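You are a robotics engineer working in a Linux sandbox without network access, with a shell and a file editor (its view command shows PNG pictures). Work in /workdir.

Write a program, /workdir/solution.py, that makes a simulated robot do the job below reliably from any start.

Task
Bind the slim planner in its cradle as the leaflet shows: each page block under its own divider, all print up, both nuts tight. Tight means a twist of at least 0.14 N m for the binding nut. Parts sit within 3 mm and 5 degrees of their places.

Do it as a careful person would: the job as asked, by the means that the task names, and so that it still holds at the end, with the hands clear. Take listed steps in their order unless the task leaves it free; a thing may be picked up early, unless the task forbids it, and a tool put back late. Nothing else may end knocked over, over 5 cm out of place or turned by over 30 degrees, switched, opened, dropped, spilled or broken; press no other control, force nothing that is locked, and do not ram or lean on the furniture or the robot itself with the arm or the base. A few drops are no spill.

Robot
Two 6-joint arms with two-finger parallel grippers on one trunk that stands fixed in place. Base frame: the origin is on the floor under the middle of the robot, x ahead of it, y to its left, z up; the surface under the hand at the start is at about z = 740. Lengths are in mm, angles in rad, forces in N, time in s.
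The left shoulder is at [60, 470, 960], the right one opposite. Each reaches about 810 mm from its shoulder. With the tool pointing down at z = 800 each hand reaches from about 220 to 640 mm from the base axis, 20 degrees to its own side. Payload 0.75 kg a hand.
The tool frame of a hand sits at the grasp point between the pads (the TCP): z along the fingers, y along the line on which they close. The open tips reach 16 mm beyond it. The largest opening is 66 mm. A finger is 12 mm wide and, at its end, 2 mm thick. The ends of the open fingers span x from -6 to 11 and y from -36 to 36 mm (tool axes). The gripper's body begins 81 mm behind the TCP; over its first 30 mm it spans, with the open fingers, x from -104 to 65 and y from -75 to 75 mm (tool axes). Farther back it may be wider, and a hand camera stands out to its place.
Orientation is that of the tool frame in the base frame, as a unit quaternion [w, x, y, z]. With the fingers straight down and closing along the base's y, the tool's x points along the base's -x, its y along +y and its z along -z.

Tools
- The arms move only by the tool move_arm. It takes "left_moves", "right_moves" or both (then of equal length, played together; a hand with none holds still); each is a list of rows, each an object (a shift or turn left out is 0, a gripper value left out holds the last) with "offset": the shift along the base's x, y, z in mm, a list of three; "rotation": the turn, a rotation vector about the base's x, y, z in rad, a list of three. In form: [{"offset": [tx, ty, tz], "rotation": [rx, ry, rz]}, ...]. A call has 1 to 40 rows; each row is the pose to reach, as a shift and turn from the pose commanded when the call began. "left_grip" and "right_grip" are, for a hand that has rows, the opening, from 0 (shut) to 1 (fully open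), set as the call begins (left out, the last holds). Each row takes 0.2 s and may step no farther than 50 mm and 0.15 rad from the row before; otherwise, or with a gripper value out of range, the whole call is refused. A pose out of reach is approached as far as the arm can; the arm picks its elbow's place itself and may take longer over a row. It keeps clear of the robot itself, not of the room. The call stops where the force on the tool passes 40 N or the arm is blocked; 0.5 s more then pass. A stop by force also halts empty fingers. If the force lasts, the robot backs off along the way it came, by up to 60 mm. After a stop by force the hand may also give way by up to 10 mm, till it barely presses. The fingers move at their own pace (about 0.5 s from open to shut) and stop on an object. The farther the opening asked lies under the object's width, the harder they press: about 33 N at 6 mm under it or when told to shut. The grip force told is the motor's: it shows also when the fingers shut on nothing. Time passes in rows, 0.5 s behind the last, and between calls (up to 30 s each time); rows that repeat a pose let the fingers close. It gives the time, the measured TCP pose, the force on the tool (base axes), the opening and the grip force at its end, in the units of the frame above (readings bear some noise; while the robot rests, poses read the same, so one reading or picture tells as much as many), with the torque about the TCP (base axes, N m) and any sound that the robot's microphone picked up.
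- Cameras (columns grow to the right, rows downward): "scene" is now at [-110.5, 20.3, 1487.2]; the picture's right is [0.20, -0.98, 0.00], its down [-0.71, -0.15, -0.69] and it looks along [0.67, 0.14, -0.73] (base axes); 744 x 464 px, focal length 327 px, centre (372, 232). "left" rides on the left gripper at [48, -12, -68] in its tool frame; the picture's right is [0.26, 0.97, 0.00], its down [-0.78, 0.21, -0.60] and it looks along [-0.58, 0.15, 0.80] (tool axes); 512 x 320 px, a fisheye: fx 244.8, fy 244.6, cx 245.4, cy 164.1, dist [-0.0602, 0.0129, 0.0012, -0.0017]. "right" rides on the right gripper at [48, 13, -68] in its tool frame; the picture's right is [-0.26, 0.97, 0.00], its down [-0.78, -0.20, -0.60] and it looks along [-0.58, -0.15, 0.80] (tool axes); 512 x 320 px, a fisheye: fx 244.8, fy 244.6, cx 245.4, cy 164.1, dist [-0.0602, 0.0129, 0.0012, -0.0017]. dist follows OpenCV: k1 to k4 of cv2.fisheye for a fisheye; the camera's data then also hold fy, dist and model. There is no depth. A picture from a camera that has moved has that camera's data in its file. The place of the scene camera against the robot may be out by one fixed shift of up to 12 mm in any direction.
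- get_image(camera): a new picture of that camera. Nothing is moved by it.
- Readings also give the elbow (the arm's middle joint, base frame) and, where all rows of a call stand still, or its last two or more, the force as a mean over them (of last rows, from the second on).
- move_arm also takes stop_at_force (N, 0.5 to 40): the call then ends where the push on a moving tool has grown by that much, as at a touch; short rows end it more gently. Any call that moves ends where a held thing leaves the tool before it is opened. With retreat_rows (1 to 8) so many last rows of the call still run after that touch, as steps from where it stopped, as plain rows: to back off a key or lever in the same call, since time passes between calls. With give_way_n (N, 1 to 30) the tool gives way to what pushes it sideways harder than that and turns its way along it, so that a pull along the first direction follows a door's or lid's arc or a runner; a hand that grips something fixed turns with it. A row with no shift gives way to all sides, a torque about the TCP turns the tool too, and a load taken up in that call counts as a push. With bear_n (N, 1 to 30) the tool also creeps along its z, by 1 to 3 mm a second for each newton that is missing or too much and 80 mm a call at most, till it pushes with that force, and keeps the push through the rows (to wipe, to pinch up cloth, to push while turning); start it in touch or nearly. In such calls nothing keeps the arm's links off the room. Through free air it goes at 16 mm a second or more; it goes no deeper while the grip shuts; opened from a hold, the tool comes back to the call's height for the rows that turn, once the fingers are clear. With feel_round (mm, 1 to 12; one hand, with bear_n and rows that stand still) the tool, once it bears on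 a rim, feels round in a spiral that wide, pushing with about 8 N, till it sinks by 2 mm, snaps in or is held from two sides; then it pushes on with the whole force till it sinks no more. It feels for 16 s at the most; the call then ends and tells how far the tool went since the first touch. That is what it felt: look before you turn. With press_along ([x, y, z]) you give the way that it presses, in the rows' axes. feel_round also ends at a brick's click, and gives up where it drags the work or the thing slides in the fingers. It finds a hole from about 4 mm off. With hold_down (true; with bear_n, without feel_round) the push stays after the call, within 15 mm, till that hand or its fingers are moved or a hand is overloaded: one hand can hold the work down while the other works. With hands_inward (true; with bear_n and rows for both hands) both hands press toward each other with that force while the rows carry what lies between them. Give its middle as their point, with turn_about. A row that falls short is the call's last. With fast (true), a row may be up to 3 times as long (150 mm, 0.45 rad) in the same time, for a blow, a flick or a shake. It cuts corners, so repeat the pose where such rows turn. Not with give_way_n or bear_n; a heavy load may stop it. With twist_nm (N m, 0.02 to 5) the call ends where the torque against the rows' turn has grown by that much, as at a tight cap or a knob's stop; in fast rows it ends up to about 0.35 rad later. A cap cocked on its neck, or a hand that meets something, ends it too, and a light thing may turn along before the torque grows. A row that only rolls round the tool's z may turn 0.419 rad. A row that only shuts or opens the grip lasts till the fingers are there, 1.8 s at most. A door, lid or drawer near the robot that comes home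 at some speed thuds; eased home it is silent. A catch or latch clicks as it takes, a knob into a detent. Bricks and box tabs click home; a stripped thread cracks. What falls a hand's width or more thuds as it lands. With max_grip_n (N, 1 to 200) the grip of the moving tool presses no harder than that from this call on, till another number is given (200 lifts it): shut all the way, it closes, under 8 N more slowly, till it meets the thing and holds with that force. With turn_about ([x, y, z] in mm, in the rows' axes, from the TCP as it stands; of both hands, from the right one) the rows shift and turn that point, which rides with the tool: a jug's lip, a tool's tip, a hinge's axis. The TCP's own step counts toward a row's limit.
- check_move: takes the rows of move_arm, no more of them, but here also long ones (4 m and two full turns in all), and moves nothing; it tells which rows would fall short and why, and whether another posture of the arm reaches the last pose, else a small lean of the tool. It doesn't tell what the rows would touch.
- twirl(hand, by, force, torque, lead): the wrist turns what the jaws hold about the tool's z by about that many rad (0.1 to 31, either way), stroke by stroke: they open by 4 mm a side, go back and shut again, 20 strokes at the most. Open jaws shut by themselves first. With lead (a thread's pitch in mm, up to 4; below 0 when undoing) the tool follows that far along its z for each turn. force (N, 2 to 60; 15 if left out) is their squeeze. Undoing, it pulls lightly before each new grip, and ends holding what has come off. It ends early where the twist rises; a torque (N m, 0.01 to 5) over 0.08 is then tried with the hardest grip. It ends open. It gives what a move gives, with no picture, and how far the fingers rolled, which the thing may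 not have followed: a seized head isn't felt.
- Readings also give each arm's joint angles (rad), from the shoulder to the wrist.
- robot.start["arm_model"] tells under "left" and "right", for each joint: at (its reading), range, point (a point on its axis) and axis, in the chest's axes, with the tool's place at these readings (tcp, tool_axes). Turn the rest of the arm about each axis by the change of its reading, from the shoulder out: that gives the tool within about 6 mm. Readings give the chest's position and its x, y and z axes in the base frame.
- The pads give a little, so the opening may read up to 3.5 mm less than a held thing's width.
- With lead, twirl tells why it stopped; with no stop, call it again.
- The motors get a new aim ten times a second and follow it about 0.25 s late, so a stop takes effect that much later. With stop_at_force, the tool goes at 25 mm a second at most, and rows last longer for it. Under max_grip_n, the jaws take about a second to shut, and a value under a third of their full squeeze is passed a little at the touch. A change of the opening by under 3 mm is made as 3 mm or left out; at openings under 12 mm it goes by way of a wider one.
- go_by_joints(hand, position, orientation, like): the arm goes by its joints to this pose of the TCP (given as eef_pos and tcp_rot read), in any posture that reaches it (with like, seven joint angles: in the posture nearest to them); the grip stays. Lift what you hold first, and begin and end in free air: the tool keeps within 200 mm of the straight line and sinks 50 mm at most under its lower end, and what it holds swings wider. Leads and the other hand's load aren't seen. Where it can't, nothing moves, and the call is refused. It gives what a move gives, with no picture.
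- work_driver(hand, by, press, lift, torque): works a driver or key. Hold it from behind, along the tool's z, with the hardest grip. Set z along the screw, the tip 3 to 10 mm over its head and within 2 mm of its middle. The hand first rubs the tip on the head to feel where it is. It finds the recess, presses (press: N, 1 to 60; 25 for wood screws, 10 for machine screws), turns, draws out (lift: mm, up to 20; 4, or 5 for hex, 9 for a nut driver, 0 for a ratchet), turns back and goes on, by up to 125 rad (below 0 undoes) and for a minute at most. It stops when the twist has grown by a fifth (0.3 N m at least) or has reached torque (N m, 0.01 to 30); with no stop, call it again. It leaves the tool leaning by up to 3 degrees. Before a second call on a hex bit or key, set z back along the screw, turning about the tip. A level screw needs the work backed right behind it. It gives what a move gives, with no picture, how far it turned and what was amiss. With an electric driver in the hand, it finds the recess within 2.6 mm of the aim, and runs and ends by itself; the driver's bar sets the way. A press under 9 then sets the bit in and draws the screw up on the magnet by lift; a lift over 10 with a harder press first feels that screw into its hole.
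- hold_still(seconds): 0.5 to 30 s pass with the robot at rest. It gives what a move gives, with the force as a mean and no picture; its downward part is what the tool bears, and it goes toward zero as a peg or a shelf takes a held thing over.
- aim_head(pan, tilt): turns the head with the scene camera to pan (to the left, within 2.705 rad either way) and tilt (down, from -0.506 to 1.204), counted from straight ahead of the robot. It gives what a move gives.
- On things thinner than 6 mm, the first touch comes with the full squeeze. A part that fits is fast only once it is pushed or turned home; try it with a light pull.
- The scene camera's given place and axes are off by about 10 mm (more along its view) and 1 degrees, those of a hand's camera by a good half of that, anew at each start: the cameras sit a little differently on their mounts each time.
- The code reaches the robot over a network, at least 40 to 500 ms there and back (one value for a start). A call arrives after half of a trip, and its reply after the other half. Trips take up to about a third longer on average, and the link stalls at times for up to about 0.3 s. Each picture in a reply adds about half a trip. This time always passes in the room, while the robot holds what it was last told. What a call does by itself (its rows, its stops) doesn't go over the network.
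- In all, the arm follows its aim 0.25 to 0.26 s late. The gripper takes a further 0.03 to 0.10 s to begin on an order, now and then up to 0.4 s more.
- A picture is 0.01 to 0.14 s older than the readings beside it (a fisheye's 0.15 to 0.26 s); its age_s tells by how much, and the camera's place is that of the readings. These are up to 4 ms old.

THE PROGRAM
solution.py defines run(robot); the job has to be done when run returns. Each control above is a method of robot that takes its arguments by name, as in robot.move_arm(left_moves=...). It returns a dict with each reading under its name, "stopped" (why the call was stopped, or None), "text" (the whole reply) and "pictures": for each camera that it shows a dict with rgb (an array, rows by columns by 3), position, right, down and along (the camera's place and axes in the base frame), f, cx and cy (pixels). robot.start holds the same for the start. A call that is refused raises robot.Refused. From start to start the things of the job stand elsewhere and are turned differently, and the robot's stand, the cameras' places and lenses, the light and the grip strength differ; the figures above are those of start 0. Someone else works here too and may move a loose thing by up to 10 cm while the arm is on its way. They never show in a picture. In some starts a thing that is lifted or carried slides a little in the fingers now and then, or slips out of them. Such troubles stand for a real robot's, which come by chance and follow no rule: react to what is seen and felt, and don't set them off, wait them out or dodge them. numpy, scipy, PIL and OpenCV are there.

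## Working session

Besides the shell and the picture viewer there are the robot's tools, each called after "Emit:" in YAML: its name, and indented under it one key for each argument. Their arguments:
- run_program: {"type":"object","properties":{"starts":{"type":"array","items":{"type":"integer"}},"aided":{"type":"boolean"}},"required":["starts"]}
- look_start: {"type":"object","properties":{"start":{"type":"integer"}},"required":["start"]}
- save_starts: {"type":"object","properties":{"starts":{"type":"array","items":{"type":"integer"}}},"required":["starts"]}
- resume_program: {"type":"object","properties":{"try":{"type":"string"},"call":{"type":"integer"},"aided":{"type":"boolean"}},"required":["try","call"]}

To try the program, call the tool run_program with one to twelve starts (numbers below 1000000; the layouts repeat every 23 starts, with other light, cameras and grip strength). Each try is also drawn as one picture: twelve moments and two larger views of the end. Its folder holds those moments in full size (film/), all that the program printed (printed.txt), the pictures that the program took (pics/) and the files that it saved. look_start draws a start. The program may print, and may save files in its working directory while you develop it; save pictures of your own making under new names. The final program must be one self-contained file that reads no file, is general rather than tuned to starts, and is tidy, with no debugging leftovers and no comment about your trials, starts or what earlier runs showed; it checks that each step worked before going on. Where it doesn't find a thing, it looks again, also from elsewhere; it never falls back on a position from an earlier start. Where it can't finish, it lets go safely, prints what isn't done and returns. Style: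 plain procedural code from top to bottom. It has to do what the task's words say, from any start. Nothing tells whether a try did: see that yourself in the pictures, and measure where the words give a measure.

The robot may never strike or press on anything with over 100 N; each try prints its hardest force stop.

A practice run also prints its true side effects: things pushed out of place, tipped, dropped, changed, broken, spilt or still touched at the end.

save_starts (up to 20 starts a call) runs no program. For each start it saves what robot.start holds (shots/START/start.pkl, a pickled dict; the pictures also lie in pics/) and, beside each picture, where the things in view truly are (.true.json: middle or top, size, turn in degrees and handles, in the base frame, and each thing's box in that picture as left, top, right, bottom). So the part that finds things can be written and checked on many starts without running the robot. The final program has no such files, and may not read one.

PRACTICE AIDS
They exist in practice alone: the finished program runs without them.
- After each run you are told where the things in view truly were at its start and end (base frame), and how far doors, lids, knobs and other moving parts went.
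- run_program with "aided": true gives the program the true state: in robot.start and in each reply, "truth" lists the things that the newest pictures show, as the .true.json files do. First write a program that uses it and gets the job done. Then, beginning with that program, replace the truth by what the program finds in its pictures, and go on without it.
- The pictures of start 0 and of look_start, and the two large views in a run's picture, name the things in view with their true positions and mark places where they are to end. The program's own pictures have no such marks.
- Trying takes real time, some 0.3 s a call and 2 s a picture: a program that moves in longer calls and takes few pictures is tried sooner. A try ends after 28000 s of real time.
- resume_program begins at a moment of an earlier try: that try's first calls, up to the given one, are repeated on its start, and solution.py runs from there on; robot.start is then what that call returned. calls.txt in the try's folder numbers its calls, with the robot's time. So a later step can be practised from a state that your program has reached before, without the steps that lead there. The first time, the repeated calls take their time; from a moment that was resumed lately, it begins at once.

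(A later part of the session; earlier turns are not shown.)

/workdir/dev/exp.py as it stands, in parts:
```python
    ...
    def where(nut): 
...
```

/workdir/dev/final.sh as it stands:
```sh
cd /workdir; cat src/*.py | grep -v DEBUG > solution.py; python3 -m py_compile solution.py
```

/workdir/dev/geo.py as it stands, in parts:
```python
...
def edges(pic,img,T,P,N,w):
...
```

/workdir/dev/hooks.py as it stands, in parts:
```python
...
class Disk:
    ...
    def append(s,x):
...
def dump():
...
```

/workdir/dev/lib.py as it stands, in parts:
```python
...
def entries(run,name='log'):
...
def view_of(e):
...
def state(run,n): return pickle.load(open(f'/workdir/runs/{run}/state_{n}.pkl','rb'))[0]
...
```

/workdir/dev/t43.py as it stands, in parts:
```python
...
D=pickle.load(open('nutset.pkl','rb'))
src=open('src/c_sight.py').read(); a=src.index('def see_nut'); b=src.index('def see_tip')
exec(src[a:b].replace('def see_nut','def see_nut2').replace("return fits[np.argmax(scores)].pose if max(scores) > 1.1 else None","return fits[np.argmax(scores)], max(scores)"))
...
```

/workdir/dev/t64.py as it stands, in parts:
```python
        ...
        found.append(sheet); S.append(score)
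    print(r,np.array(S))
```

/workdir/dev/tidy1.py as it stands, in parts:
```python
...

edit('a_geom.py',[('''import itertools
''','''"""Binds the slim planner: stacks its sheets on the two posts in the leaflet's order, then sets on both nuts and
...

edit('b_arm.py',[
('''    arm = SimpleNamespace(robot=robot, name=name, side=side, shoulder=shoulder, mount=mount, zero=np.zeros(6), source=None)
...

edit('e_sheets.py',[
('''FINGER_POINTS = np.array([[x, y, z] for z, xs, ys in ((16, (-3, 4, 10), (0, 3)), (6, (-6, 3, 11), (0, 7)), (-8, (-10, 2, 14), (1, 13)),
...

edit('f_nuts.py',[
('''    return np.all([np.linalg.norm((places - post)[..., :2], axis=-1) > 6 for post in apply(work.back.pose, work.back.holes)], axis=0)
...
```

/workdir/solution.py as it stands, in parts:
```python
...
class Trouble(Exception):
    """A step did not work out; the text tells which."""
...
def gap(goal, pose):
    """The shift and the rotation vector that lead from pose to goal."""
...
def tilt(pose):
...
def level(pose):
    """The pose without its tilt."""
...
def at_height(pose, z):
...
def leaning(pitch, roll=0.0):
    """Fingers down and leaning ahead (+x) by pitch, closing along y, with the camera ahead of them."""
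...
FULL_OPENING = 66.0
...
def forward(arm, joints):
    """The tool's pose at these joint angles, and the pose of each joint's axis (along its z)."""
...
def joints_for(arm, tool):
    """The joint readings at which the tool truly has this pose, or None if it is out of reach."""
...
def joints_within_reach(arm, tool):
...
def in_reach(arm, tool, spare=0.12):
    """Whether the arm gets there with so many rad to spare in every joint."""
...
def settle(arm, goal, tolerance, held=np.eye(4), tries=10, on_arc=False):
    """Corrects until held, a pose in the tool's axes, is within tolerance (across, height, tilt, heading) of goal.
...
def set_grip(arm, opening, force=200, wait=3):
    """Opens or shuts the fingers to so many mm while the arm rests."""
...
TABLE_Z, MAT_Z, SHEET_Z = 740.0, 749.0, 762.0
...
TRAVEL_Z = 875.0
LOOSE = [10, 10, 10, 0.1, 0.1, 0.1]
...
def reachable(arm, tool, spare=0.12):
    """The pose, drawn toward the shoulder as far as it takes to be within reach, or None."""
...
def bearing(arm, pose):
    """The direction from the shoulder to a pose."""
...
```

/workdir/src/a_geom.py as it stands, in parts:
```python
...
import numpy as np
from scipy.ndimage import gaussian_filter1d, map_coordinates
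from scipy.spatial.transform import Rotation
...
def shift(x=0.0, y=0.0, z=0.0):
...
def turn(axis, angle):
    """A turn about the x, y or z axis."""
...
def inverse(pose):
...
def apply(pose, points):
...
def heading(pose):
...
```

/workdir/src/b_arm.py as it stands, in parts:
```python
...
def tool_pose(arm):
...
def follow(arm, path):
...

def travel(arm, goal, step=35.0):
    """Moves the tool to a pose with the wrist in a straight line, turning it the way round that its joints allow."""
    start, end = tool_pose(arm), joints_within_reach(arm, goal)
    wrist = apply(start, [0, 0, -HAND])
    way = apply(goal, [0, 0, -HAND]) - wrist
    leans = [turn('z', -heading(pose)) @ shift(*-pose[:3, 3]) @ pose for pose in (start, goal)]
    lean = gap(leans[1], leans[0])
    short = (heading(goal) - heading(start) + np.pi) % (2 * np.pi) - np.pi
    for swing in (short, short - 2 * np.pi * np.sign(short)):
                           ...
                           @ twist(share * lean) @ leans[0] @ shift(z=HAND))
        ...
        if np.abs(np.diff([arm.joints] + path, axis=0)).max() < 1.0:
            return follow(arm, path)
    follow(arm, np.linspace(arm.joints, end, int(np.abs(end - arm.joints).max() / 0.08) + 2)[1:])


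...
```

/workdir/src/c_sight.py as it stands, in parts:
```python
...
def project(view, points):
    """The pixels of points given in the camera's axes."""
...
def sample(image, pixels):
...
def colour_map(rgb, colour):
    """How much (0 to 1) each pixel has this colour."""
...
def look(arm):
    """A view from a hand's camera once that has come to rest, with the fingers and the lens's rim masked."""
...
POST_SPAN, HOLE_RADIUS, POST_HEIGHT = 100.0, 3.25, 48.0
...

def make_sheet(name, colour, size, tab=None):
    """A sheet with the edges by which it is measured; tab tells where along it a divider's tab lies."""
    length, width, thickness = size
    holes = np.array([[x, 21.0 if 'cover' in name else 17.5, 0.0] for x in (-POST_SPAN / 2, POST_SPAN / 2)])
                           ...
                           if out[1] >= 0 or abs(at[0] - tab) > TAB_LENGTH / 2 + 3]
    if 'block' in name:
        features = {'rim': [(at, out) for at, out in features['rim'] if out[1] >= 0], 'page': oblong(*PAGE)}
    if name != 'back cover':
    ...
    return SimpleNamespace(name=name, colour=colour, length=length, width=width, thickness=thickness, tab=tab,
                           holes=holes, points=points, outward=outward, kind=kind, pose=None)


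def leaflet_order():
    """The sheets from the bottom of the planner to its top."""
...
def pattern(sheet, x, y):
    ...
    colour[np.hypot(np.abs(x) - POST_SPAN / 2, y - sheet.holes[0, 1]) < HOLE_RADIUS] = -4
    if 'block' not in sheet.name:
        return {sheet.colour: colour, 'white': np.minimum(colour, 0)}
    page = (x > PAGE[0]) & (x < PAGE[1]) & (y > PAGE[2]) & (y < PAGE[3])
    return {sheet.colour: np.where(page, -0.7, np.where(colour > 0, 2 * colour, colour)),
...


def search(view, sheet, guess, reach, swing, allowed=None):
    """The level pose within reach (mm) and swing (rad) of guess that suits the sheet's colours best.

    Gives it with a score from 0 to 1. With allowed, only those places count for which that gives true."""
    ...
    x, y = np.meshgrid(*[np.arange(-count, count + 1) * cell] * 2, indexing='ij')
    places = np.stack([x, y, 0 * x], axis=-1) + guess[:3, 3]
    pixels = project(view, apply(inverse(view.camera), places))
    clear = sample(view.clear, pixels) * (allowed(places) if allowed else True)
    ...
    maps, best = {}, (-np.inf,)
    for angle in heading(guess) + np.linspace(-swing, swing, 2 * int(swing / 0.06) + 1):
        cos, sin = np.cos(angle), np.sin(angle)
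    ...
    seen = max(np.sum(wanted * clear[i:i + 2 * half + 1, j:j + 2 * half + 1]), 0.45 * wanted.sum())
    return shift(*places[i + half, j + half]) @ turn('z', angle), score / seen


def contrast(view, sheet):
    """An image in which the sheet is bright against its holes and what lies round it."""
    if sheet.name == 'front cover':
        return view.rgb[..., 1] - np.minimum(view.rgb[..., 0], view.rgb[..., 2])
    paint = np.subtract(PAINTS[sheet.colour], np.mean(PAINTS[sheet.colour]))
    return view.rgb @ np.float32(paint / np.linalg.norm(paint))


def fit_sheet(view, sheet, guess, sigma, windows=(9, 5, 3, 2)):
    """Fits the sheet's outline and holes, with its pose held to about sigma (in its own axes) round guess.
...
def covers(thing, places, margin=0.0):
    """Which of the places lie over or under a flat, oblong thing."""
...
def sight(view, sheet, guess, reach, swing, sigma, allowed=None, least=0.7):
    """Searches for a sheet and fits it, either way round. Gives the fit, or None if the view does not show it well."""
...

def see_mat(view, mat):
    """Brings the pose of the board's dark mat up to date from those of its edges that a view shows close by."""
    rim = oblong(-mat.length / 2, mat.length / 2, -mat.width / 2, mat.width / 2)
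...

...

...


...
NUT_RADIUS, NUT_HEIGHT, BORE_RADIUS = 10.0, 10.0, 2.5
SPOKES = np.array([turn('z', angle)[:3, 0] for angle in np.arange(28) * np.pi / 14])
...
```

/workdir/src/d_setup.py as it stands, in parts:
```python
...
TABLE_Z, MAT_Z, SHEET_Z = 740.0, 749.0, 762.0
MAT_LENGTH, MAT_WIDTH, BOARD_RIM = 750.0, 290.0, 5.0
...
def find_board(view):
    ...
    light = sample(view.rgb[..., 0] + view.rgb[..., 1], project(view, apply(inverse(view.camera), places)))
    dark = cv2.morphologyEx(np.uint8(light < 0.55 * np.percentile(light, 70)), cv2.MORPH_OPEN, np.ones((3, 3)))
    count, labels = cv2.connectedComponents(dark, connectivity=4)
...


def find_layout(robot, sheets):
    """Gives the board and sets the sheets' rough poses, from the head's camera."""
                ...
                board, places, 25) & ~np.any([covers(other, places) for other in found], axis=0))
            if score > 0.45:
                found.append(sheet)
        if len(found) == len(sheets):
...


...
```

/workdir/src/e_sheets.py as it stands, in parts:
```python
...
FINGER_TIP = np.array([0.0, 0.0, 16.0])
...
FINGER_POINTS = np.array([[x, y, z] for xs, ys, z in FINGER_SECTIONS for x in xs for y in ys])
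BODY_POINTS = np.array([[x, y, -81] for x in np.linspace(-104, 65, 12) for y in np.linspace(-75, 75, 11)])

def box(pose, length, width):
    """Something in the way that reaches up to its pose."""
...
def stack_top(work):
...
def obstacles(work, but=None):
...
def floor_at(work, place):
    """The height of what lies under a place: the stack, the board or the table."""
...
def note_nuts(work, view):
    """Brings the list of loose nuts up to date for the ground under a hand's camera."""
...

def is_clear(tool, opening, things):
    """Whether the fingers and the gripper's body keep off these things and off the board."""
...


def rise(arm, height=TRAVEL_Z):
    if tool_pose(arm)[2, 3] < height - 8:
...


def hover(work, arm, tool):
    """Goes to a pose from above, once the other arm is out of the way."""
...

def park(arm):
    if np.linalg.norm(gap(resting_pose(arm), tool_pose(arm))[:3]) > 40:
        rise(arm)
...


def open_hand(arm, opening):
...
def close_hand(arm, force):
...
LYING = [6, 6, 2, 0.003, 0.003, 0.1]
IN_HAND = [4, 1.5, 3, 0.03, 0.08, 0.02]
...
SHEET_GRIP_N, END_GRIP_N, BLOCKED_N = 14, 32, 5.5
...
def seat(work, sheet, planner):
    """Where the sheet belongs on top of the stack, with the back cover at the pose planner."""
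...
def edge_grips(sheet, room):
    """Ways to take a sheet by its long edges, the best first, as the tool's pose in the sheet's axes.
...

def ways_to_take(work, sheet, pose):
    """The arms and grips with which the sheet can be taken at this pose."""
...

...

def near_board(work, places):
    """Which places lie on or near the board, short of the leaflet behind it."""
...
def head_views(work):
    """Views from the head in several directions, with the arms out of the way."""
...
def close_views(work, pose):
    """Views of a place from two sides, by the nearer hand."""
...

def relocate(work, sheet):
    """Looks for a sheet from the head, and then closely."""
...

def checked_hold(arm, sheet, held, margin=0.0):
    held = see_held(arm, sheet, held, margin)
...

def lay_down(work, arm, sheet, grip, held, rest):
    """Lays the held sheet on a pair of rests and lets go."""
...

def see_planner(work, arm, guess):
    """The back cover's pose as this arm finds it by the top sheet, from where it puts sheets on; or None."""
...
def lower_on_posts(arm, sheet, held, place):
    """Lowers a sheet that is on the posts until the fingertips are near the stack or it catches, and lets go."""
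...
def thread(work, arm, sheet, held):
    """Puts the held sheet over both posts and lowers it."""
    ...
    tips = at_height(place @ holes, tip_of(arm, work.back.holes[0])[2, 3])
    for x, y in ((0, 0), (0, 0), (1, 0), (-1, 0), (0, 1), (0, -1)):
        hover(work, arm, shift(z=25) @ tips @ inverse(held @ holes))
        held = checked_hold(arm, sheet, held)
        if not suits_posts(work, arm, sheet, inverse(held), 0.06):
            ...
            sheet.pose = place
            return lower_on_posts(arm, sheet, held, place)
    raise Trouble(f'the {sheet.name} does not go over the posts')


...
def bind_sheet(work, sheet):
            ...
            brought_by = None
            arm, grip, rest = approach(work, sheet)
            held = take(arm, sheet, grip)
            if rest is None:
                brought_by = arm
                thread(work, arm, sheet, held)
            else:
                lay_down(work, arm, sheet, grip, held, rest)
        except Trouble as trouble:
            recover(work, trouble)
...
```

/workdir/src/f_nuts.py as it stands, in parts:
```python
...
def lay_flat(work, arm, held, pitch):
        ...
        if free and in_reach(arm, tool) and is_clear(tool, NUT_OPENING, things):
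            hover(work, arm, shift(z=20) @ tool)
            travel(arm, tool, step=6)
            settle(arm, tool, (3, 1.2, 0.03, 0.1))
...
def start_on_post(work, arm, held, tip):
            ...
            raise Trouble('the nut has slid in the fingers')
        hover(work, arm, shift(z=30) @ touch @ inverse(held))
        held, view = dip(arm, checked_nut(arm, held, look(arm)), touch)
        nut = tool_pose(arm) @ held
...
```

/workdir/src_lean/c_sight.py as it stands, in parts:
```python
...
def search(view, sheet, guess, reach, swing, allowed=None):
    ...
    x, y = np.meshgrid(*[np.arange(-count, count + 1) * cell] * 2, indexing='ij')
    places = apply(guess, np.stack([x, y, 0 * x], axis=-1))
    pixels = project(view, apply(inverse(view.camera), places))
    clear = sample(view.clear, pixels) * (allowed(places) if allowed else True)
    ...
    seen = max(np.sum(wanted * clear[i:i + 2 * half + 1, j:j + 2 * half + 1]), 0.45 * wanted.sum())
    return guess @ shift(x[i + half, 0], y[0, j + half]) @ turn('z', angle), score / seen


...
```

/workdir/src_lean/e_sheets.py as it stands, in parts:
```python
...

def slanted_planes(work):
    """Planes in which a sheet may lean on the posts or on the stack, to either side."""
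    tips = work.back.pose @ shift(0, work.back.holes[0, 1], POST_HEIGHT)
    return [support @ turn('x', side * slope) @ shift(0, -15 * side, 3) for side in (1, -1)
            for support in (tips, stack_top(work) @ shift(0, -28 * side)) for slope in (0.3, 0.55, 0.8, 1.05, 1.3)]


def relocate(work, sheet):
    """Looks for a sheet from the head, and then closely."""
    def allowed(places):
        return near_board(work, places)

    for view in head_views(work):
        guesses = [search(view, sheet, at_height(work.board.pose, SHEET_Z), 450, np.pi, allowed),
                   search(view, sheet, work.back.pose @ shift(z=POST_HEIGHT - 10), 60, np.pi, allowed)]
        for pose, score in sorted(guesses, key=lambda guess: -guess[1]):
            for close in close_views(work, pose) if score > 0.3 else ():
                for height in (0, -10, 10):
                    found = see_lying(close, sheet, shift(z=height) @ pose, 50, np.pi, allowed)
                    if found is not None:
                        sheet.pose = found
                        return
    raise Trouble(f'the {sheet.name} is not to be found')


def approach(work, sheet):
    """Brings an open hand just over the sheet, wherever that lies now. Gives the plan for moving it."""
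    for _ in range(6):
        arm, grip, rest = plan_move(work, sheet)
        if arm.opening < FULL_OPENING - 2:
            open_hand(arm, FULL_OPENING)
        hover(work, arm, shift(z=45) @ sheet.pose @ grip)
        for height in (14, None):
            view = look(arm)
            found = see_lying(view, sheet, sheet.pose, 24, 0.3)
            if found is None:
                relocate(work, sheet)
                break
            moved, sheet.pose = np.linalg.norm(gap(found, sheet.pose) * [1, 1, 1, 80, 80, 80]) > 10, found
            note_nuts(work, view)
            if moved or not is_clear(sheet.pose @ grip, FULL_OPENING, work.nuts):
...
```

View /workdir/m.png

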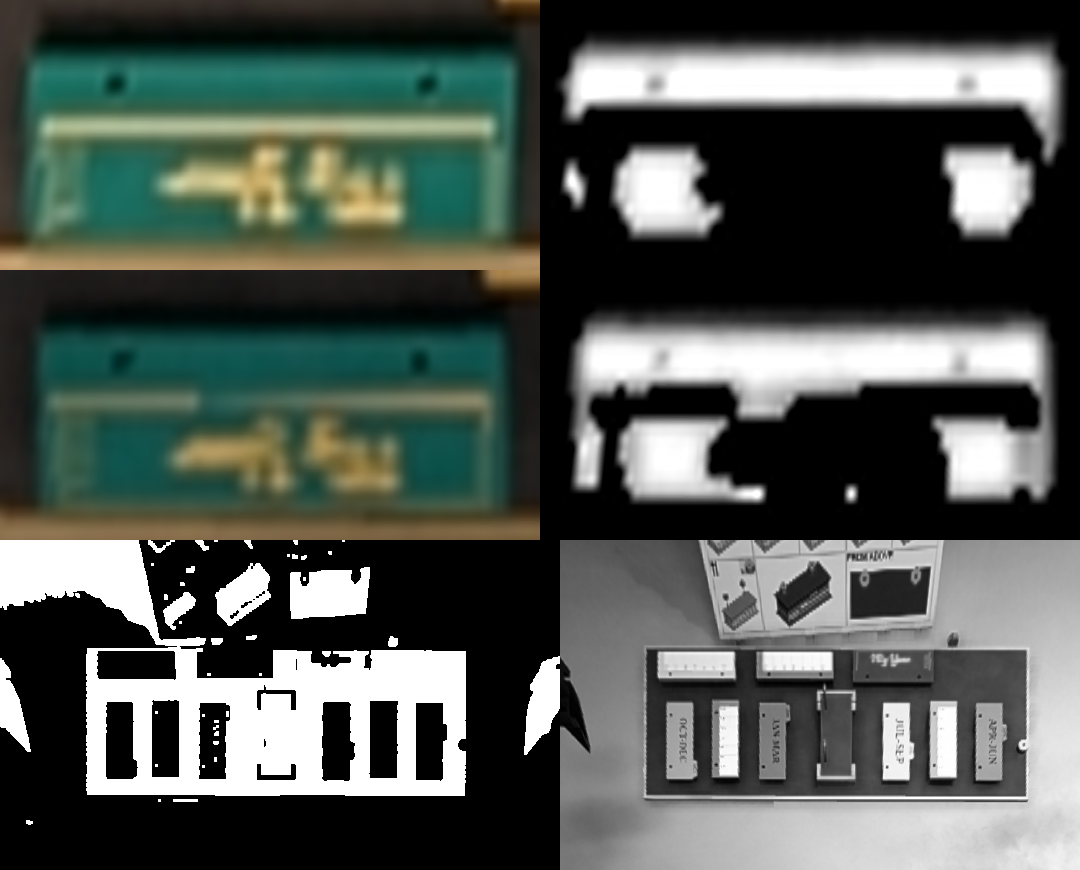

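```bash
cd /workdir && python3 - <<'EOF'
p='src/c_sight.py'; t=open(p).read()
a='''    if 'block' not in sheet.name:
        return {sheet.colour: colour, 'white': np.minimum(colour, 0)}
'''
b='''    if sheet.name == 'front cover':
        colour[(np.abs(x) < 42) & (y > -24) & (y < 14)] = 0.15
    if 'block' not in sheet.name:
        return {sheet.colour: colour, 'white': np.minimum(colour, 0)}
'''
assert a in t; t=t.replace(a,b)
open(p,'w').write(t)
p='src/d_setup.py'; t=open(p).read()
a=t[t.index("    dark = cv2.morphologyEx"):t.index("def find_layout")]
b='''    for share in (0.55, 0.47, 0.4, 0.33, 0.65):
        dark = cv2.morphologyEx(np.uint8(light < share * np.percentile(light, 70)), cv2.MORPH_OPEN, np.ones((3, 3)))
        count, labels = cv2.connectedComponents(dark, connectivity=4)
        sizes = np.bincount(labels.ravel(), minlength=count)
        sizes[np.r_[0, labels[0], labels[-1], labels[:, 0], labels[:, -1]]] = 0
        middle, size, angle = cv2.minAreaRect(np.float32(places[labels == sizes.argmax()][:, :2]))
        if np.abs(np.sort(size) - [MAT_WIDTH, MAT_LENGTH]).max() < 35:
            pose = shift(*middle, MAT_Z) @ turn('z', np.radians(angle if size[0] > size[1] else angle + 90))
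            return SimpleNamespace(pose=pose, length=MAT_LENGTH, width=MAT_WIDTH)
    return None


'''
t=t.replace(a,b).replace("if score > 0.45:\n                found","if score > 0.3:\n                found")
open(p,'w').write(t)
EOF
sed -i 's/print(r,np.array(S))/print(r,np.array(S),board.pose[:2,3].round(),(found[0].pose-board.pose)[:2,3].round())/' dev/t64.py
(python3 dev/t64.py 0 > o0.txt &  python3 dev/t64.py 1 > o1.txt; wait); cat o0.txt o1.txt | sed 's/[][]//g' | awk '{for(i=2;i<=15;i++){if(!(i in m)||$i<m[i])m[i]=$i; if(!(i in M)||$i>M[i])M[i]=$i}; n++} END{print n; for(i=2;i<=15;i++) printf "%.2f/%.2f ", m[i], M[i]}'; echo; grep -h 'start77\|start59\|no board' o0.txt o1.txt
```

```text
35
0.66/0.81 0.63/0.77 0.71/0.81 0.64/0.78 0.72/0.82 0.67/0.77 0.73/0.81 0.64/0.77 0.72/0.81 0.47/0.70 501.00/564.00 -28.00/31.00 -45.00/-33.00 -6.00/3.00 
040_start59 [0.76 0.7  0.79 0.71 0.79 0.71 0.79 0.73 0.78 0.68] [535.   7.] [-39.   0.]
041_start77 [0.79 0.71 0.72 0.7  0.72 0.73 0.74 0.7  0.76 0.47] [552. -12.] [-39.   3.]
```

```bash
cd /workdir && for f in runs/03[3-9]_*/trace.txt runs/040_*/trace.txt; do awk -v f=$(echo $f | cut -d/ -f2) '/STATE/{s=$(NF-1)" "$NF} /approach /{a=$0; if(w){print "      next:",substr($0,1,60); w=0}} /relocate/{if(w)print "      ",substr($0,1,90)} /left the tool|slipped out/{print f,s,"|",substr(a,1,75),"|",substr($0,1,8),(index($0,"row")?substr($0,index($0,"row"),7):"seen"); w=1}' $f; done | sed 's/  */ /g' | cut -c1-150
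```

```text
039_start10 screw 50.0 | [587] approach right tip [ 6. -5.5] rest None | [1186] T row 1 (
039_start16 yellow block | [259] approach left tip [ 6. -9.5] rest None | [266] Tr row 5 (
 next: [293] approach left tip [ 6. -9.5] rest None
039_start16 yellow block | [293] approach left tip [ 6. -9.5] rest None | [329] Tr row 2 (
 [363] relocate [493.46 2.3 803.6 60.55 0.04 -0.05]
039_start17 pink divider | [181] approach left tip [ 6. -5.5] rest None | [235] Tr row 2 (
039_start17 pink divider | [181] approach left tip [ 6. -5.5] rest None | While le row 3 (
 [284] relocate [485.28 2.4 775.54 0.98 -0.4 179.74]
 [320] relocate [465.32 2.8 775.28 0.39 0.26 179.65]
 [355] relocate [469.1 2.35 770.09 0. 0. 179.75]
039_start7 blue block | [434] approach left tip [44. -7.53] rest [485. 211. 180.] | [439] Tr seen
 next: [451] approach left tip [44. -7.4] rest [485. 211. 180.]
039_start9 blue block | [478] approach left tip [ 6. -9.5] rest None | [485] Tr row 5 (
 next: [513] approach left tip [ 6. -9.5] rest None
040_start49 blue divider | [505] approach left tip [ 6. -5.5] rest None | [510] Tr row 3 (
 next: [522] approach left tip [ 6. -5.5] rest None
040_start52 blue block | [441] approach left tip [24. -8.75] rest [477. 304. -0.] | [454] Tr row 3 (
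 next: [468] approach left tip [24. -7.85] rest [477. 304. -0.
040_start52 front cover | [569] approach right tip [-34. -6.84] rest [ 475. -117. -0.] | [579] Tr row 5 (
040_start52 front cover | [569] approach right tip [-34. -6.84] rest [ 475. -117. -0.] | While le row 1 (
 [602] relocate [ 474.68 -117.62 760.42 0. 0. 3.15]
 next: [608] approach right tip [ 6. -5.5] rest None
040_start63 pink block | [138] approach right tip [ 6. -9.5] rest None | [144] Tr row 5 (
 next: on stack pink block [12. 8. 24. 0.07] 0.0 0.92 
```

```bash
cd /workdir && cat > dev/t66.py <<'EOF'
exec(open('/workdir/dev/lib.py').read())
import os
st=sorted(int(f[6:-4]) for f in os.listdir('runs/040_start20') if f.startswith('state_'))
w=state('040_start20',st[6]); sh=w.loose[0]; print(sh.name,sh.pose[:3,3]); base=sh.pose.copy()
for z in (0,-7):
  print('z',z)
  for dx in (-20,-10,0,10,20,30,40):
    row=''
    for yaw in (-0.3,-0.15,0,0.15,0.3):
      for dy in (-40,-20,0,20,40):
        sh.pose=shift(dx,dy,z)@base@turn('z',yaw)
        g=next(ways_to_take(w,sh,sh.pose),None); row+='.' if g is None else g[0].name[0]
      row+=' '
    print(dx,row)
EOF
python3 dev/t66.py
```

```text
blue block [623.89  84.62 765.56]
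z 0
-20 ....l .llll lllll lllll lllll 
-10 ..... ..lll lllll lllll lllll 
0 ..... ....l .llll lllll lllll 
10 ..... ..... ..lll lllll lllll 
20 ..... ..... ...ll lllll lllll 
30 ..... ..... ..... ..lll lllll 
40 ..... ..... ..... ..lll lllll 
z -7
-20 ..... ....l ..lll lllll lllll 
-10 ..... ..... ..lll lllll lllll 
0 ..... ..... ...ll lllll lllll 
10 ..... ..... ..... .llll lllll 
20 ..... ..... ..... ...ll lllll 
30 ..... ..... ..... ....l .llll 
40 ..... ..... ..... ..... ...ll 
```

```bash
cd /workdir && grep -h " slid \[" runs/039_*/trace.txt runs/040_*/trace.txt runs/036_*/trace.txt | sed 's/.*slid \[//; s/\].*//' | awk '{p=($5<0?-$5:$5); n++; if(p>4){c++; print}} END{print n,c}' | sed 's/  */ /g' | tr '\n' ';'; git diff --no-index --stat src src_lean | tail -1; cat dev/t54.py | head -30
```

```text
-0.3 -0.1 -0.6 0.9 -6.4 0. ; 0.7 0.2 0.6 -3.1 5.6 2. ; 0.8 0.2 0.2 -5.1 6.1 1.8;-0.1 0.4 2.8 11.1 -9.5 0.6;-0.1 -0. -0.5 0.2 -4.2 -0.1; 0.4 -0. 1.4 1.4 4.2 -0.2; 0.2 0.1 0.5 -0.8 4.1 0. ; 0.3 0.1 1.2 0.3 -4.9 0.3; 0.7 -0. 0.6 0. 4.9 0.1; 0.2 -0. 0.9 0.3 6.7 0.2;-0.6 0.1 -6.5 0.1 -5.5 0. ;63 11;exec(open('/workdir/dev/lib.py').read())
def six(p):
    g=gap(p,np.eye(4)); return np.r_[g[:3],np.degrees(g[3:])]
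for run,st,calls in(('039_start16',221,(343,363)),('039_start17',173,(244,264,271,278,284))):
    w=state(run,st); sh=w.loose[0]
    for v in load_views(run,calls[0],calls[-1]):
        if v.call not in calls: continue
        t=time.time(); out=[]
        for i,pl in enumerate(slanted_planes(w)+[w.back.pose@shift(z=z) for z in(8,20,38)]):
            pose,sc=search(v,sh,pl,40,.3); f=sight(v,sh,pl,40,.3,LOOSE,None,0.4)
            if f: out.append((f.share+f.holes,i,sc,f))
        out.sort(key=lambda o:-o[0]); print(run,v.call,round(time.time()-t,1))
        for o in out[:4]: print('   ',o[1],'%.2f %.2f %.2f'%(o[2],o[3].share,o[3].holes),six(o[3].pose).round())grep: runs/036_*/trace.txt: No such file or directory
bash: git: command not found
```

```bash
cd /workdir && cat > dev/edit.py <<'EOF'
def edit(name, pairs):
    p='/workdir/src/'+name; t=open(p).read()
    for a,b in pairs:
        if isinstance(a,tuple):
            i=t.index(a[0]); j=t.index(a[1],i); t=t[:i]+b+t[j:]
        else:
            assert t.count(a)==1,(name,t.count(a),a)
            t=t.replace(a,b)
    open(p,'w').write(t)
EOF
cat > dev/e1.py <<'EOF'
exec(open('/workdir/dev/edit.py').read())
edit('a_geom.py',[('gaussian_filter1d, map_coordinates','gaussian_filter1d, map_coordinates, maximum_filter1d')])
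edit('b_arm.py',[
('''def travel(arm, goal, step=35.0):
    """Moves the tool to a pose with the wrist in a straight line, turning it the way round that its joints allow."""
''','''def way_to(arm, goal, step):
    """The joints' path to a pose with the wrist in a straight line, turning the tool the way round that they allow."""
'''),
('''            return follow(arm, path)
    follow(arm, np.linspace(arm.joints, end, int(np.abs(end - arm.joints).max() / 0.08) + 2)[1:])
''','''            return path
    return np.linspace(arm.joints, end, int(np.abs(end - arm.joints).max() / 0.08) + 2)[1:]


def travel(arm, goal, step=35.0):
    follow(arm, way_to(arm, goal, step))
'''),
])
edit('c_sight.py',[
('''def make_sheet(name, colour, size, tab=None):
    """A sheet with the edges by which it is measured; tab tells where along it a divider's tab lies."""
''','''def make_face(name, colour, size, tab, printed):
    """One face of a sheet with the edges by which it is measured; tab tells where along it a divider's tab lies."""
'''),
('''    if 'block' in name:
        features''','''    if printed and 'block' in name:
        features'''),
('''                           holes=holes, points=points, outward=outward, kind=kind, pose=None)
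''','''                           printed=printed, holes=holes, points=points, outward=outward, kind=kind, pose=None)


def make_sheet(name, colour, size, tab=None):
    """A sheet, known by its printed face. Its flip leads from the pose of either face to that of the other."""
    sheet = make_face(name, colour, size, tab, True)
    sheet.reverse = make_face(name, colour, size, tab and -tab, False)
    sheet.flip = shift(z=-sheet.thickness) @ turn('y', np.pi)
    return sheet


def upper_face(sheet, pose):
    """The face that is up when the sheet has this pose, and where that lies in the sheet's axes."""
    return (sheet, np.eye(4)) if pose[2, 2] > 0 else (sheet.reverse, sheet.flip)
'''),
('''    if sheet.name == 'front cover':
        colour[''','''    if sheet.printed and sheet.name == 'front cover':
        colour['''),
('''    if 'block' not in sheet.name:
        return {''','''    if 'page' not in sheet.kind:
        return {'''),
('''    """The level pose within reach (mm) and swing (rad) of guess that suits the sheet's colours best.
''','''    """The pose in the plane of guess, within reach (mm) and swing (rad), that suits the sheet's colours best.
'''),
('''    places = np.stack([x, y, 0 * x], axis=-1) + guess[:3, 3]
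''','''    places = apply(guess, np.stack([x, y, 0 * x], axis=-1))
'''),
('''heading(guess) + np.linspace(-swing''','''np.linspace(-swing'''),
('''    return shift(*places[i + half, j + half]) @ turn('z', angle), score / seen
''','''    return guess @ shift(x[i + half, 0], y[0, j + half]) @ turn('z', angle), score / seen
'''),
('''def see_mat(view, mat):
''','''def facing(view, pose):
    """The cosine of the angle at which a view meets a face; below zero from behind."""
    eye = apply(inverse(pose), view.camera[:3, 3])
    return eye[2] / np.linalg.norm(eye)


def print_share(view, sheet, pose):
    """How much of the middle of a face is not of the sheet's own colour."""
    x, y = np.meshgrid(np.arange(-42, 42.1, 0.7), np.arange(-15, 9.1, 0.7))
    pixels = project(view, apply(inverse(view.camera) @ pose, np.stack([x, y, 0 * x], axis=-1)))
    shown = sample(view.clear, pixels) > 0.99
    return np.sum(shown & (sample(colour_map(view.rgb, sheet.colour), pixels) < 0.7)) / max(shown.sum(), 1)


def see_mat(view, mat):
'''),
])
EOF
python3 dev/e1.py && cat > dev/t67.py <<'EOF'
exec(open('/workdir/dev/lib.py').read())
import os
out=[]
for r in sorted(x for x in os.listdir('runs') if x[:3] in('039','040'))[int(sys.argv[1])::2]:
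    st=sorted(int(f[6:-4]) for f in os.listdir(f'runs/{r}') if f.startswith('state_'))
    w=state(r,st[0]); S=leaflet_order()
    for s,o in zip(S,[w.back]+w.loose): s.pose=o.pose
    for e in entries(r):
        if e['kind']!='view' or e['call']<st[0]-16 or not e['tag'] in('approach','see_planner'): continue
        if e['tag']=='see_planner' and e['call']>st[0]: continue
        v=view_of(e); t=tool_pose(v.arm)
        s=min(S[1:] if e['tag']=='approach' else S[:1],key=lambda s:np.linalg.norm((s.pose-t)[:2,3]))
        f=sight(v,s,s.pose,24,.1,LYING)
        if f: out.append((r,e['call'],s.name,print_share(v,s,f.pose)))
pickle.dump(out,open(f'p{sys.argv[1]}.pkl','wb'))
EOF
(python3 dev/t67.py 0 & python3 dev/t67.py 1; wait); python3 - <<'EOF'
import pickle,numpy as np
o=pickle.load(open('p0.pkl','rb'))+pickle.load(open('p1.pkl','rb'))
for n in sorted({x[2] for x in o}):
    a=sorted([x for x in o if x[2]==n],key=lambda x:x[3]); print(n,len(a),np.percentile([x[3] for x in a],[0,5,50,95,100]).round(3),a[0][:2],a[-1][:2])
EOF
```

```text
back cover 96 [0. 0. 0. 0. 0.] ('039_start10', 118) ('040_start63', 130)
blue block 48 [1. 1. 1. 1. 1.] ('039_start10', 440) ('040_start63', 493)
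blue divider 48 [0.204 0.222 0.24  0.263 0.526] ('040_start21', 507) ('039_start10', 514)
front cover 44 [0.345 0.368 0.419 0.466 0.496] ('040_start21', 556) ('039_start19', 549)
green block 44 [1. 1. 1. 1. 1.] ('039_start10', 347) ('040_start63', 364)
green divider 44 [0.215 0.225 0.246 0.258 0.261] ('039_start15', 397) ('040_start61', 403)
pink block 50 [1. 1. 1. 1. 1.] ('039_start10', 135) ('040_start63', 162)
pink divider 48 [0.136 0.147 0.186 0.216 0.226] ('039_start10', 180) ('039_start15', 181)
yellow block 46 [1. 1. 1. 1. 1.] ('039_start10', 226) ('040_start63', 253)
yellow divider 44 [0.193 0.22  0.246 0.266 0.29 ] ('040_start20', 316) ('040_start52', 308)
```

```bash
cd /workdir && cat > dev/e2.py <<'EOF'
exec(open('/workdir/dev/edit.py').read())
edit('c_sight.py',[
(('def print_share','def see_mat'),'''def shows_print(view, sheet, pose):
    """Whether the middle of the face at this pose is broken by anything that is not of the sheet's own colour."""
    x, y = np.meshgrid(np.arange(-42, 42.1, 0.7), np.arange(-15, 9.1, 0.7))
    pixels = project(view, apply(inverse(view.camera) @ pose, np.stack([x, y, 0 * x], axis=-1)))
    shown = sample(view.clear, pixels) > 0.99
    return np.sum(shown & (sample(colour_map(view.rgb, sheet.colour), pixels) < 0.7)) >= 0.06 * shown.sum()


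'''),
])
edit('e_sheets.py',[
(('def is_clear','def rise'),'''def finger_points(opening):
    points = FINGER_POINTS + [0, opening / 2, 0]
    return np.r_[points, points * [1, -1, 1]]


def is_clear(tool, opening, things):
    """Whether the fingers and the gripper's body keep off these things and off the board."""
    body = apply(tool, BODY_POINTS)
    points = np.r_[apply(tool, finger_points(opening)), body - [0, 0, 4]]
    return body[:, 2].min() > MAT_Z + 10 and not any(
        np.any(covers(thing, points, 1.0) & (apply(inverse(thing.pose), points)[:, 2] < 0)) for thing in things)


'''),
('''def park(arm):
''','''def carry(arm, tool, load, things):
    """Brings a load (points in the tool's axes) to a pose, keeping it as low on the way as these things allow."""
    tool, points = reachable(arm, tool, 0.03), np.r_[load, finger_points(arm.opening), BODY_POINTS]
    poses = [at_height(forward(arm, joints + arm.zero)[0], tool_pose(arm)[2, 3])
             for joints in [arm.joints, *way_to(arm, tool, 25)]]
    places = np.array([apply(pose, points) for pose in poses])
    floors = np.max([np.where(covers(thing, places, LEEWAY), thing.pose[2, 3], MAT_Z) for thing in things], axis=0)
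    lifts = maximum_filter1d(np.maximum(floors + LEEWAY - places[..., 2], 0).max(axis=1), 5)
    poses = [reachable(arm, shift(z=lift) @ pose, 0) for pose, lift in zip(poses, lifts)] + [tool]
    follow(arm, [joints_within_reach(arm, pose) for pose in poses[int(lifts[0] < 3):]])


def park(arm):
'''),
('''BODY_POINTS =''','''LEEWAY = 20.0
BODY_POINTS ='''),
(('def ways_to_take','def near_board'),'''def face_grips(sheet):
    """Ways to pinch a leaning sheet by its faces, over one of its long edges."""
    options = itertools.product((0, 0.3, -0.3, 0.6, -0.6), (0, 15, -15), (0, np.pi), (0, np.pi))
    return [turn('z', edge) @ shift(x, sheet.width / 2 - 16, -sheet.thickness / 2) @ turn('z', slant)
            @ turn('x', np.pi / 2) @ turn('z', way) @ shift(*-FINGER_TIP) for slant, x, edge, way in options]


def by_faces(grip):
    return abs(grip[2, 1]) > 0.7


def opening_for(sheet, grip):
    return sheet.thickness + 20 if by_faces(grip) else FULL_OPENING


def ways_to_take(work, sheet, pose):
    """The arms and grips with which the sheet can be taken at this pose."""
    things = obstacles(work, sheet)
    arms = sorted(work.arms, key=lambda arm: np.linalg.norm(pose[:3, 3] - arm.shoulder))
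    face, on_sheet = upper_face(sheet, pose)
    top = pose @ on_sheet
    grips = [on_sheet @ grip for grip in edge_grips(face, top[2, 3] - floor_at(work, top[:3, 3]))]
    for grip in grips * int(abs(top[2, 1]) < 0.5) + face_grips(sheet) * int(abs(top[2, 1]) > 0.3):
        for arm in arms:
            if in_reach(arm, pose @ grip, 0.04) and is_clear(pose @ grip, opening_for(sheet, grip), things):
                yield arm, grip


def suits_posts(work, arm, sheet, grip, most_roll=0.03):
    """Whether a sheet in this grip can be put over the posts."""
    tool = seat(work, sheet, work.back.pose) @ grip
    return (abs(grip[2, 1]) < most_roll and abs(apply(grip, FINGER_TIP)[0]) < 26 and grip[0, 0] > 0.82
            and grip[2, 2] < 0 and in_reach(arm, tool, 0.08) and in_reach(arm, at_height(tool, TRAVEL_Z), 0.08))


def free_rests(work, sheet):
    """The poses in which the sheet could lie on rests that nothing else takes up, and be bound from there."""
    others = [thing for thing in work.loose + work.nuts if thing is not sheet]
    poses = [rest @ turn('z', angle) @ shift(z=sheet.thickness) for rest in work.rests for angle in (0, np.pi)
             if not any(covers(box(rest, 200, 100), thing.pose[:3, 3]) for thing in others)]
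    return [pose for pose in poses if np.linalg.norm(pose[:3, 3] - sheet.pose[:3, 3]) > 1 and any(
        suits_posts(work, arm, sheet, grip) for arm, grip in itertools.islice(ways_to_take(work, sheet, pose), 12))]


def stances(sheet, slope):
    """The poses, in the axes of a lying sheet, in which it stands on an edge at this slope, ready to tip over flat."""
    ends = [shift(side * sheet.length / 2, 0, -sheet.thickness) for side in (1, -1)]
    sides = [shift(0, side * sheet.width / 2, -sheet.thickness) for side in (1, -1)]
    return ([end @ turn('y', side * slope) @ inverse(end) for side, end in zip((1, -1), ends)]
            + [shift(0, 7 * side) @ edge @ turn('x', side * slope) @ inverse(edge) for side, edge in zip((-1, 1), sides)])


def plan_move(work, sheet):
    """How to move a sheet next, or None if no grip does.

    Gives the arm and the grip; and if the sheet cannot go straight to the posts, a rest and the stance to let go in."""
    ways = list(ways_to_take(work, sheet, sheet.pose))
    for arm, grip in ways:
        if suits_posts(work, arm, sheet, grip):
            return SimpleNamespace(arm=arm, grip=grip, rest=None)
    rests, things = free_rests(work, sheet), obstacles(work, sheet)
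    for slope, (arm, grip) in itertools.product((0, 0.65, 0.8, 0.95, 1.1), ways):
        plans = [SimpleNamespace(arm=arm, grip=grip, rest=rest, stance=stance, tool=rest @ stance @ grip)
                 for stance in stances(sheet, slope) if (stance @ grip)[2, 2] < 0.08 for rest in rests] if slope else [
                 SimpleNamespace(arm=arm, grip=grip, rest=rest, stance=np.eye(4), tool=rest @ grip) for rest in rests]
        plans = [plan for plan in plans if in_reach(arm, plan.tool) and is_clear(plan.tool, opening_for(sheet, grip), things)]
        if plans:
            start = joints_for(arm, sheet.pose @ grip)
            return min(plans, key=lambda plan: np.abs(joints_for(arm, plan.tool) - start).sum())
    return None


def see_face(view, face, guess, reach, swing, allowed):
    """The fit for a face that lies level or, failing that, aslant; None if it is not seen."""
    level_fit = sight(view, face, level(guess), reach, swing, LYING, allowed) if tilt(guess) < 0.25 else None
    free_fit = sight(view, face, guess, reach, swing, LOOSE, allowed)
    if free_fit and (not level_fit or tilt(free_fit.pose) > 0.03 or abs((free_fit.pose - level_fit.pose)[2, 3]) > 2):
        return free_fit if tilt(free_fit.pose) < 0.25 or (free_fit.holes > 0.3 and facing(view, free_fit.pose) > 0.3) else None
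    if level_fit:
        level_fit.pose = level(level_fit.pose)
    return level_fit


def see_lying(view, sheet, guess, reach, swing, allowed=None):
    """The fit for a sheet whose upper face, printed or plain, lies near guess; None if it is not seen."""
    for face, on_sheet in ((sheet, np.eye(4)), (sheet.reverse, sheet.flip)):
        fit = see_face(view, face, guess, reach, swing, allowed) if facing(view, guess) > 0.2 else None
        if fit and shows_print(view, face, fit.pose) == face.printed:
            fit.pose = fit.pose @ on_sheet
            return fit
    return None


'''),
(('def relocate','def checked_hold'),'''def slanted_planes(work):
    """Planes in which a sheet may lean on the posts or on the stack, to either side."""
    tips = work.back.pose @ shift(0, work.back.holes[0, 1], POST_HEIGHT)
    return [support @ turn('x', side * slope) @ shift(0, -15 * side, 3) for side in (1, -1)
            for support in (tips, stack_top(work) @ shift(0, -28 * side)) for slope in (0.3, 0.55, 0.8, 1.05, 1.3)]


def likely_places(work, sheet):
    """Poses at which the sheet's upper face may lie, as views from the head suggest, and beside the posts."""
    def allowed(places):
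        return near_board(work, places)

    def off_its_twin(places):
        twins = [other for other in work.loose if other.colour == sheet.colour and other is not sheet]
        return allowed(places) & ~np.any([covers(twin, places, 6) for twin in twins], axis=0)

    on_board, on_posts = at_height(work.board.pose, SHEET_Z), work.back.pose @ shift(z=POST_HEIGHT - 10)
    for count, view in enumerate(head_views(work)):
        guesses = [search(view, sheet, on_board, 450, np.pi, allowed), search(view, sheet, on_posts, 60, np.pi, allowed),
                   search(view, sheet.reverse, on_board, 450, np.pi, off_its_twin)]
        yield from (pose for pose, score in sorted(guesses, key=lambda guess: -guess[1]) if score > 0.3)
        yield from (on_posts @ shift(0, y) for y in (-45, 45) if count == 0)


def relocate(work, sheet):
    """Looks for a sheet from the head, and then closely."""
    for pose in likely_places(work, sheet):
        planes = [(shift(z=height) @ pose, np.pi) for height in (0, -10, 10)]
        planes += [(plane, 0.3) for plane in slanted_planes(work) if covers(work.back, pose[:3, 3], 45)]
        for view in close_views(work, pose):
            fits = [see_lying(view, sheet, plane, 50, swing, lambda places: near_board(work, places)) for plane, swing in planes]
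            if any(fits):
                sheet.pose = max(filter(None, fits), key=lambda fit: fit.share + fit.holes).pose
                return
    raise Trouble(f'the {sheet.name} is not to be found')


def drag_nearer(work, sheet):
    """Sets the shut fingers on a sheet that no grip reaches, and draws it toward the nearer arm."""
    top, things = sheet.pose @ upper_face(sheet, sheet.pose)[1], obstacles(work, sheet)
    arm = min(work.arms, key=lambda arm: np.linalg.norm(top[:3, 3] - arm.shoulder))
    way = np.r_[(arm.shoulder - top[:3, 3])[:2] + [270, 0], 0]
    way /= np.linalg.norm(way)
    for x, pitch in itertools.product((40, 60), (0.35, 0.6, -0.7, -0.85)):
        spot = top @ shift(x * np.sign(way @ top[:3, 0]))
        tool = (shift(*spot[:3, 3]) @ turn('z', bearing(arm, spot) + np.pi * (pitch < 0)) @ leaning(pitch)
                @ shift(0, 0, -FINGER_TIP[2]))
        if all(in_reach(arm, shift(z=z) @ tool, 0.04) for z in (-10, 20)) and is_clear(tool, 0, things):
            hover(work, arm, shift(z=20) @ tool)
            set_grip(arm, 0)
            travel(arm, shift(z=-8) @ tool, step=5)
            travel(arm, shift(*45 * way + [0, 0, -8]) @ tool, step=4)
            return rise(arm)
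    raise Trouble(f'no hand reaches the {sheet.name}')


def over_grip(sheet, grip, height):
    """The tool's pose so many mm short of a grip, on its way there."""
    if by_faces(grip):
        return sheet.pose @ grip @ shift(z=-height)
    return sheet.pose @ shift(z=height * np.sign(sheet.pose[2, 2])) @ grip


def approach(work, sheet):
    """Brings an open hand just over the sheet, wherever that lies now. Gives the plan for moving it."""
    for count in range(8):
        plan = plan_move(work, sheet)
        if plan is None or (by_faces(plan.grip) and count == 0):
            if count > 0:
                drag_nearer(work, sheet)
            relocate(work, sheet)
            continue
        arm, grip = plan.arm, plan.grip
        if abs(arm.opening - opening_for(sheet, grip)) > 2:
            open_hand(arm, opening_for(sheet, grip))
        hover(work, arm, over_grip(sheet, grip, 45))
        if by_faces(grip):
            return plan
        for height in (14, None):
            view = look(arm)
            fit = see_lying(view, sheet, sheet.pose @ upper_face(sheet, sheet.pose)[1], 24, 0.3)
            if fit is None:
                relocate(work, sheet)
                break
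            moved, sheet.pose = np.linalg.norm(gap(fit.pose, sheet.pose) * [1, 1, 1, 80, 80, 80]) > 10, fit.pose
            note_nuts(work, view)
            if moved or not is_clear(sheet.pose @ grip, FULL_OPENING, work.nuts):
                break
            if height is None:
                return plan
            above = reachable(arm, over_grip(sheet, grip, height), 0)
            travel(arm, above)
            settle(arm, above, (1.2, 4, 0.02, 0.02))
    raise Trouble(f'the {sheet.name} does not come within a grip')


def see_held(arm, sheet, held, margin=0.0):
    """The pose of the held sheet in the tool's axes, or None if the hand has lost it.

    The known pose is kept unless another agrees better with the view, by this margin."""
    if by_faces(inverse(held)):
        return held if arm.opening > sheet.thickness - 4 else None
    view = look(arm)
    face, on_sheet = upper_face(sheet, turn('x', np.pi) @ held)
    guess = tool_pose(arm) @ held @ on_sheet
    if abs(arm.opening - sheet.width) > 5:
        return None
    fit = fit_sheet(view, face, guess, IN_HAND, (7, 4, 3, 2))
    if fit.share < 0.8:
        fits = [fit_sheet(view, face, guess @ shift(x, 0, z) @ turn('y', pitch), IN_HAND)
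                for x in (0, -7, 7) for z in (0, -4) for pitch in (0, -0.15, 0.15, -0.35, 0.35)]
        fit = max(fits, key=lambda fit: fit.share + 0.3 * fit.holes)
    if margin and fit_sheet(view, face, guess, 0.002 * np.array(IN_HAND), (2,)).share > max(fit.share - margin, 0.55):
        return held
    return inverse(tool_pose(arm)) @ fit.pose @ on_sheet if fit.share > 0.55 else None


def take(arm, sheet, grip):
    """Grips the sheet under the hand and lifts it. Gives its pose in the tool's axes."""
    travel(arm, sheet.pose @ grip, step=6 if by_faces(grip) else 35)
    settle(arm, sheet.pose @ grip, (1.3, 1.0, 0.015, 0.02))
    close_hand(arm, END_GRIP_N if 'block' in sheet.name and abs(apply(grip, FINGER_TIP)[0]) > 26 else SHEET_GRIP_N)
    if abs(arm.opening - (sheet.thickness - 1 if by_faces(grip) else sheet.width)) > 3:
        raise Trouble(f'the fingers did not get the {sheet.name}')
    held = inverse(tool_pose(arm)) @ sheet.pose
    rise(arm, tool_pose(arm)[2, 3] + 30)
    return checked_hold(arm, sheet, held)


'''),
(('def lay_down','def see_planner'),'''def carry_sheet(work, arm, sheet, held, tool):
    points = [[x * sheet.length, y * sheet.width, -sheet.thickness] for x in np.linspace(-0.5, 0.5, 7) for y in (-0.5, 0, 0.5)]
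    carry(arm, tool, apply(held, points), obstacles(work, sheet))


def lay_down(work, sheet, held, plan):
    """Lays the held sheet on a pair of rests, or stands it on them at a slope, and lets go."""
    arm, place = plan.arm, plan.rest @ plan.stance
    carry_sheet(work, arm, sheet, held, shift(z=30) @ plan.tool)
    held = checked_hold(arm, sheet, held)
    tool = reachable(arm, shift(*(place - plan.tool @ held)[:3, 3] * [1, 1, 0]) @ plan.tool, 0)
    for height, tolerance in ((12, (2, 4, 0.03, 0.03)), (1.5, (2.5, 1.5, 0.03, 0.03))):
        travel(arm, shift(z=height) @ tool)
        settle(arm, shift(z=height) @ tool, tolerance, tries=5)
    open_hand(arm, opening_for(sheet, plan.grip))
    sheet.pose = at_height(level(tool_pose(arm) @ held @ inverse(plan.stance)), plan.rest[2, 3])
    if by_faces(plan.grip):
        travel(arm, tool_pose(arm) @ shift(z=-35), step=6)
    rise(arm, tool_pose(arm)[2, 3] + 45)


'''),
('''    for x, y in ((0, 0), (0, 0), (1, 0), (-1, 0), (0, 1), (0, -1)):
        hover(work, arm, shift(z=25) @ tips @ inverse(held @ holes))
''','''    carry_sheet(work, arm, sheet, held, shift(z=25) @ tips @ inverse(held @ holes))
    for x, y in ((0, 0), (0, 0), (1, 0), (-1, 0), (0, 1), (0, -1)):
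'''),
('''            return lower_on_posts(arm, sheet, held, place)
''','''            return lower_on_posts(arm, sheet, held, place)
        hover(work, arm, shift(z=25) @ tips @ inverse(held @ holes))
'''),
('''            arm, grip, rest = approach(work, sheet)
            held = take(arm, sheet, grip)
            if rest is None:
                brought_by = arm
                thread(work, arm, sheet, held)
            else:
                lay_down(work, arm, sheet, grip, held, rest)
''','''            plan = approach(work, sheet)
            held = take(plan.arm, sheet, plan.grip)
            if plan.rest is None:
                brought_by = plan.arm
                thread(work, plan.arm, sheet, held)
            else:
                lay_down(work, sheet, held, plan)
'''),
])
edit('f_nuts.py',[
('''            hover(work, arm, shift(z=20) @ tool)
''','''            carry(arm, shift(z=20) @ tool, apply(held, NUT_RADIUS * SPOKES), things)
'''),
('''        hover(work, arm, shift(z=30) @ touch @ inverse(held))
''','''        if (x, y) == (0, 0):
            carry(arm, shift(z=30) @ touch @ inverse(held), apply(held, NUT_RADIUS * SPOKES), obstacles(work))
        else:
            hover(work, arm, shift(z=30) @ touch @ inverse(held))
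'''),
])
EOF
python3 dev/e2.py && sh dev/final.sh && python3 dev/lint.py; cp dev/final_041.py solution.py
```

```text
unused globals ['run']
```

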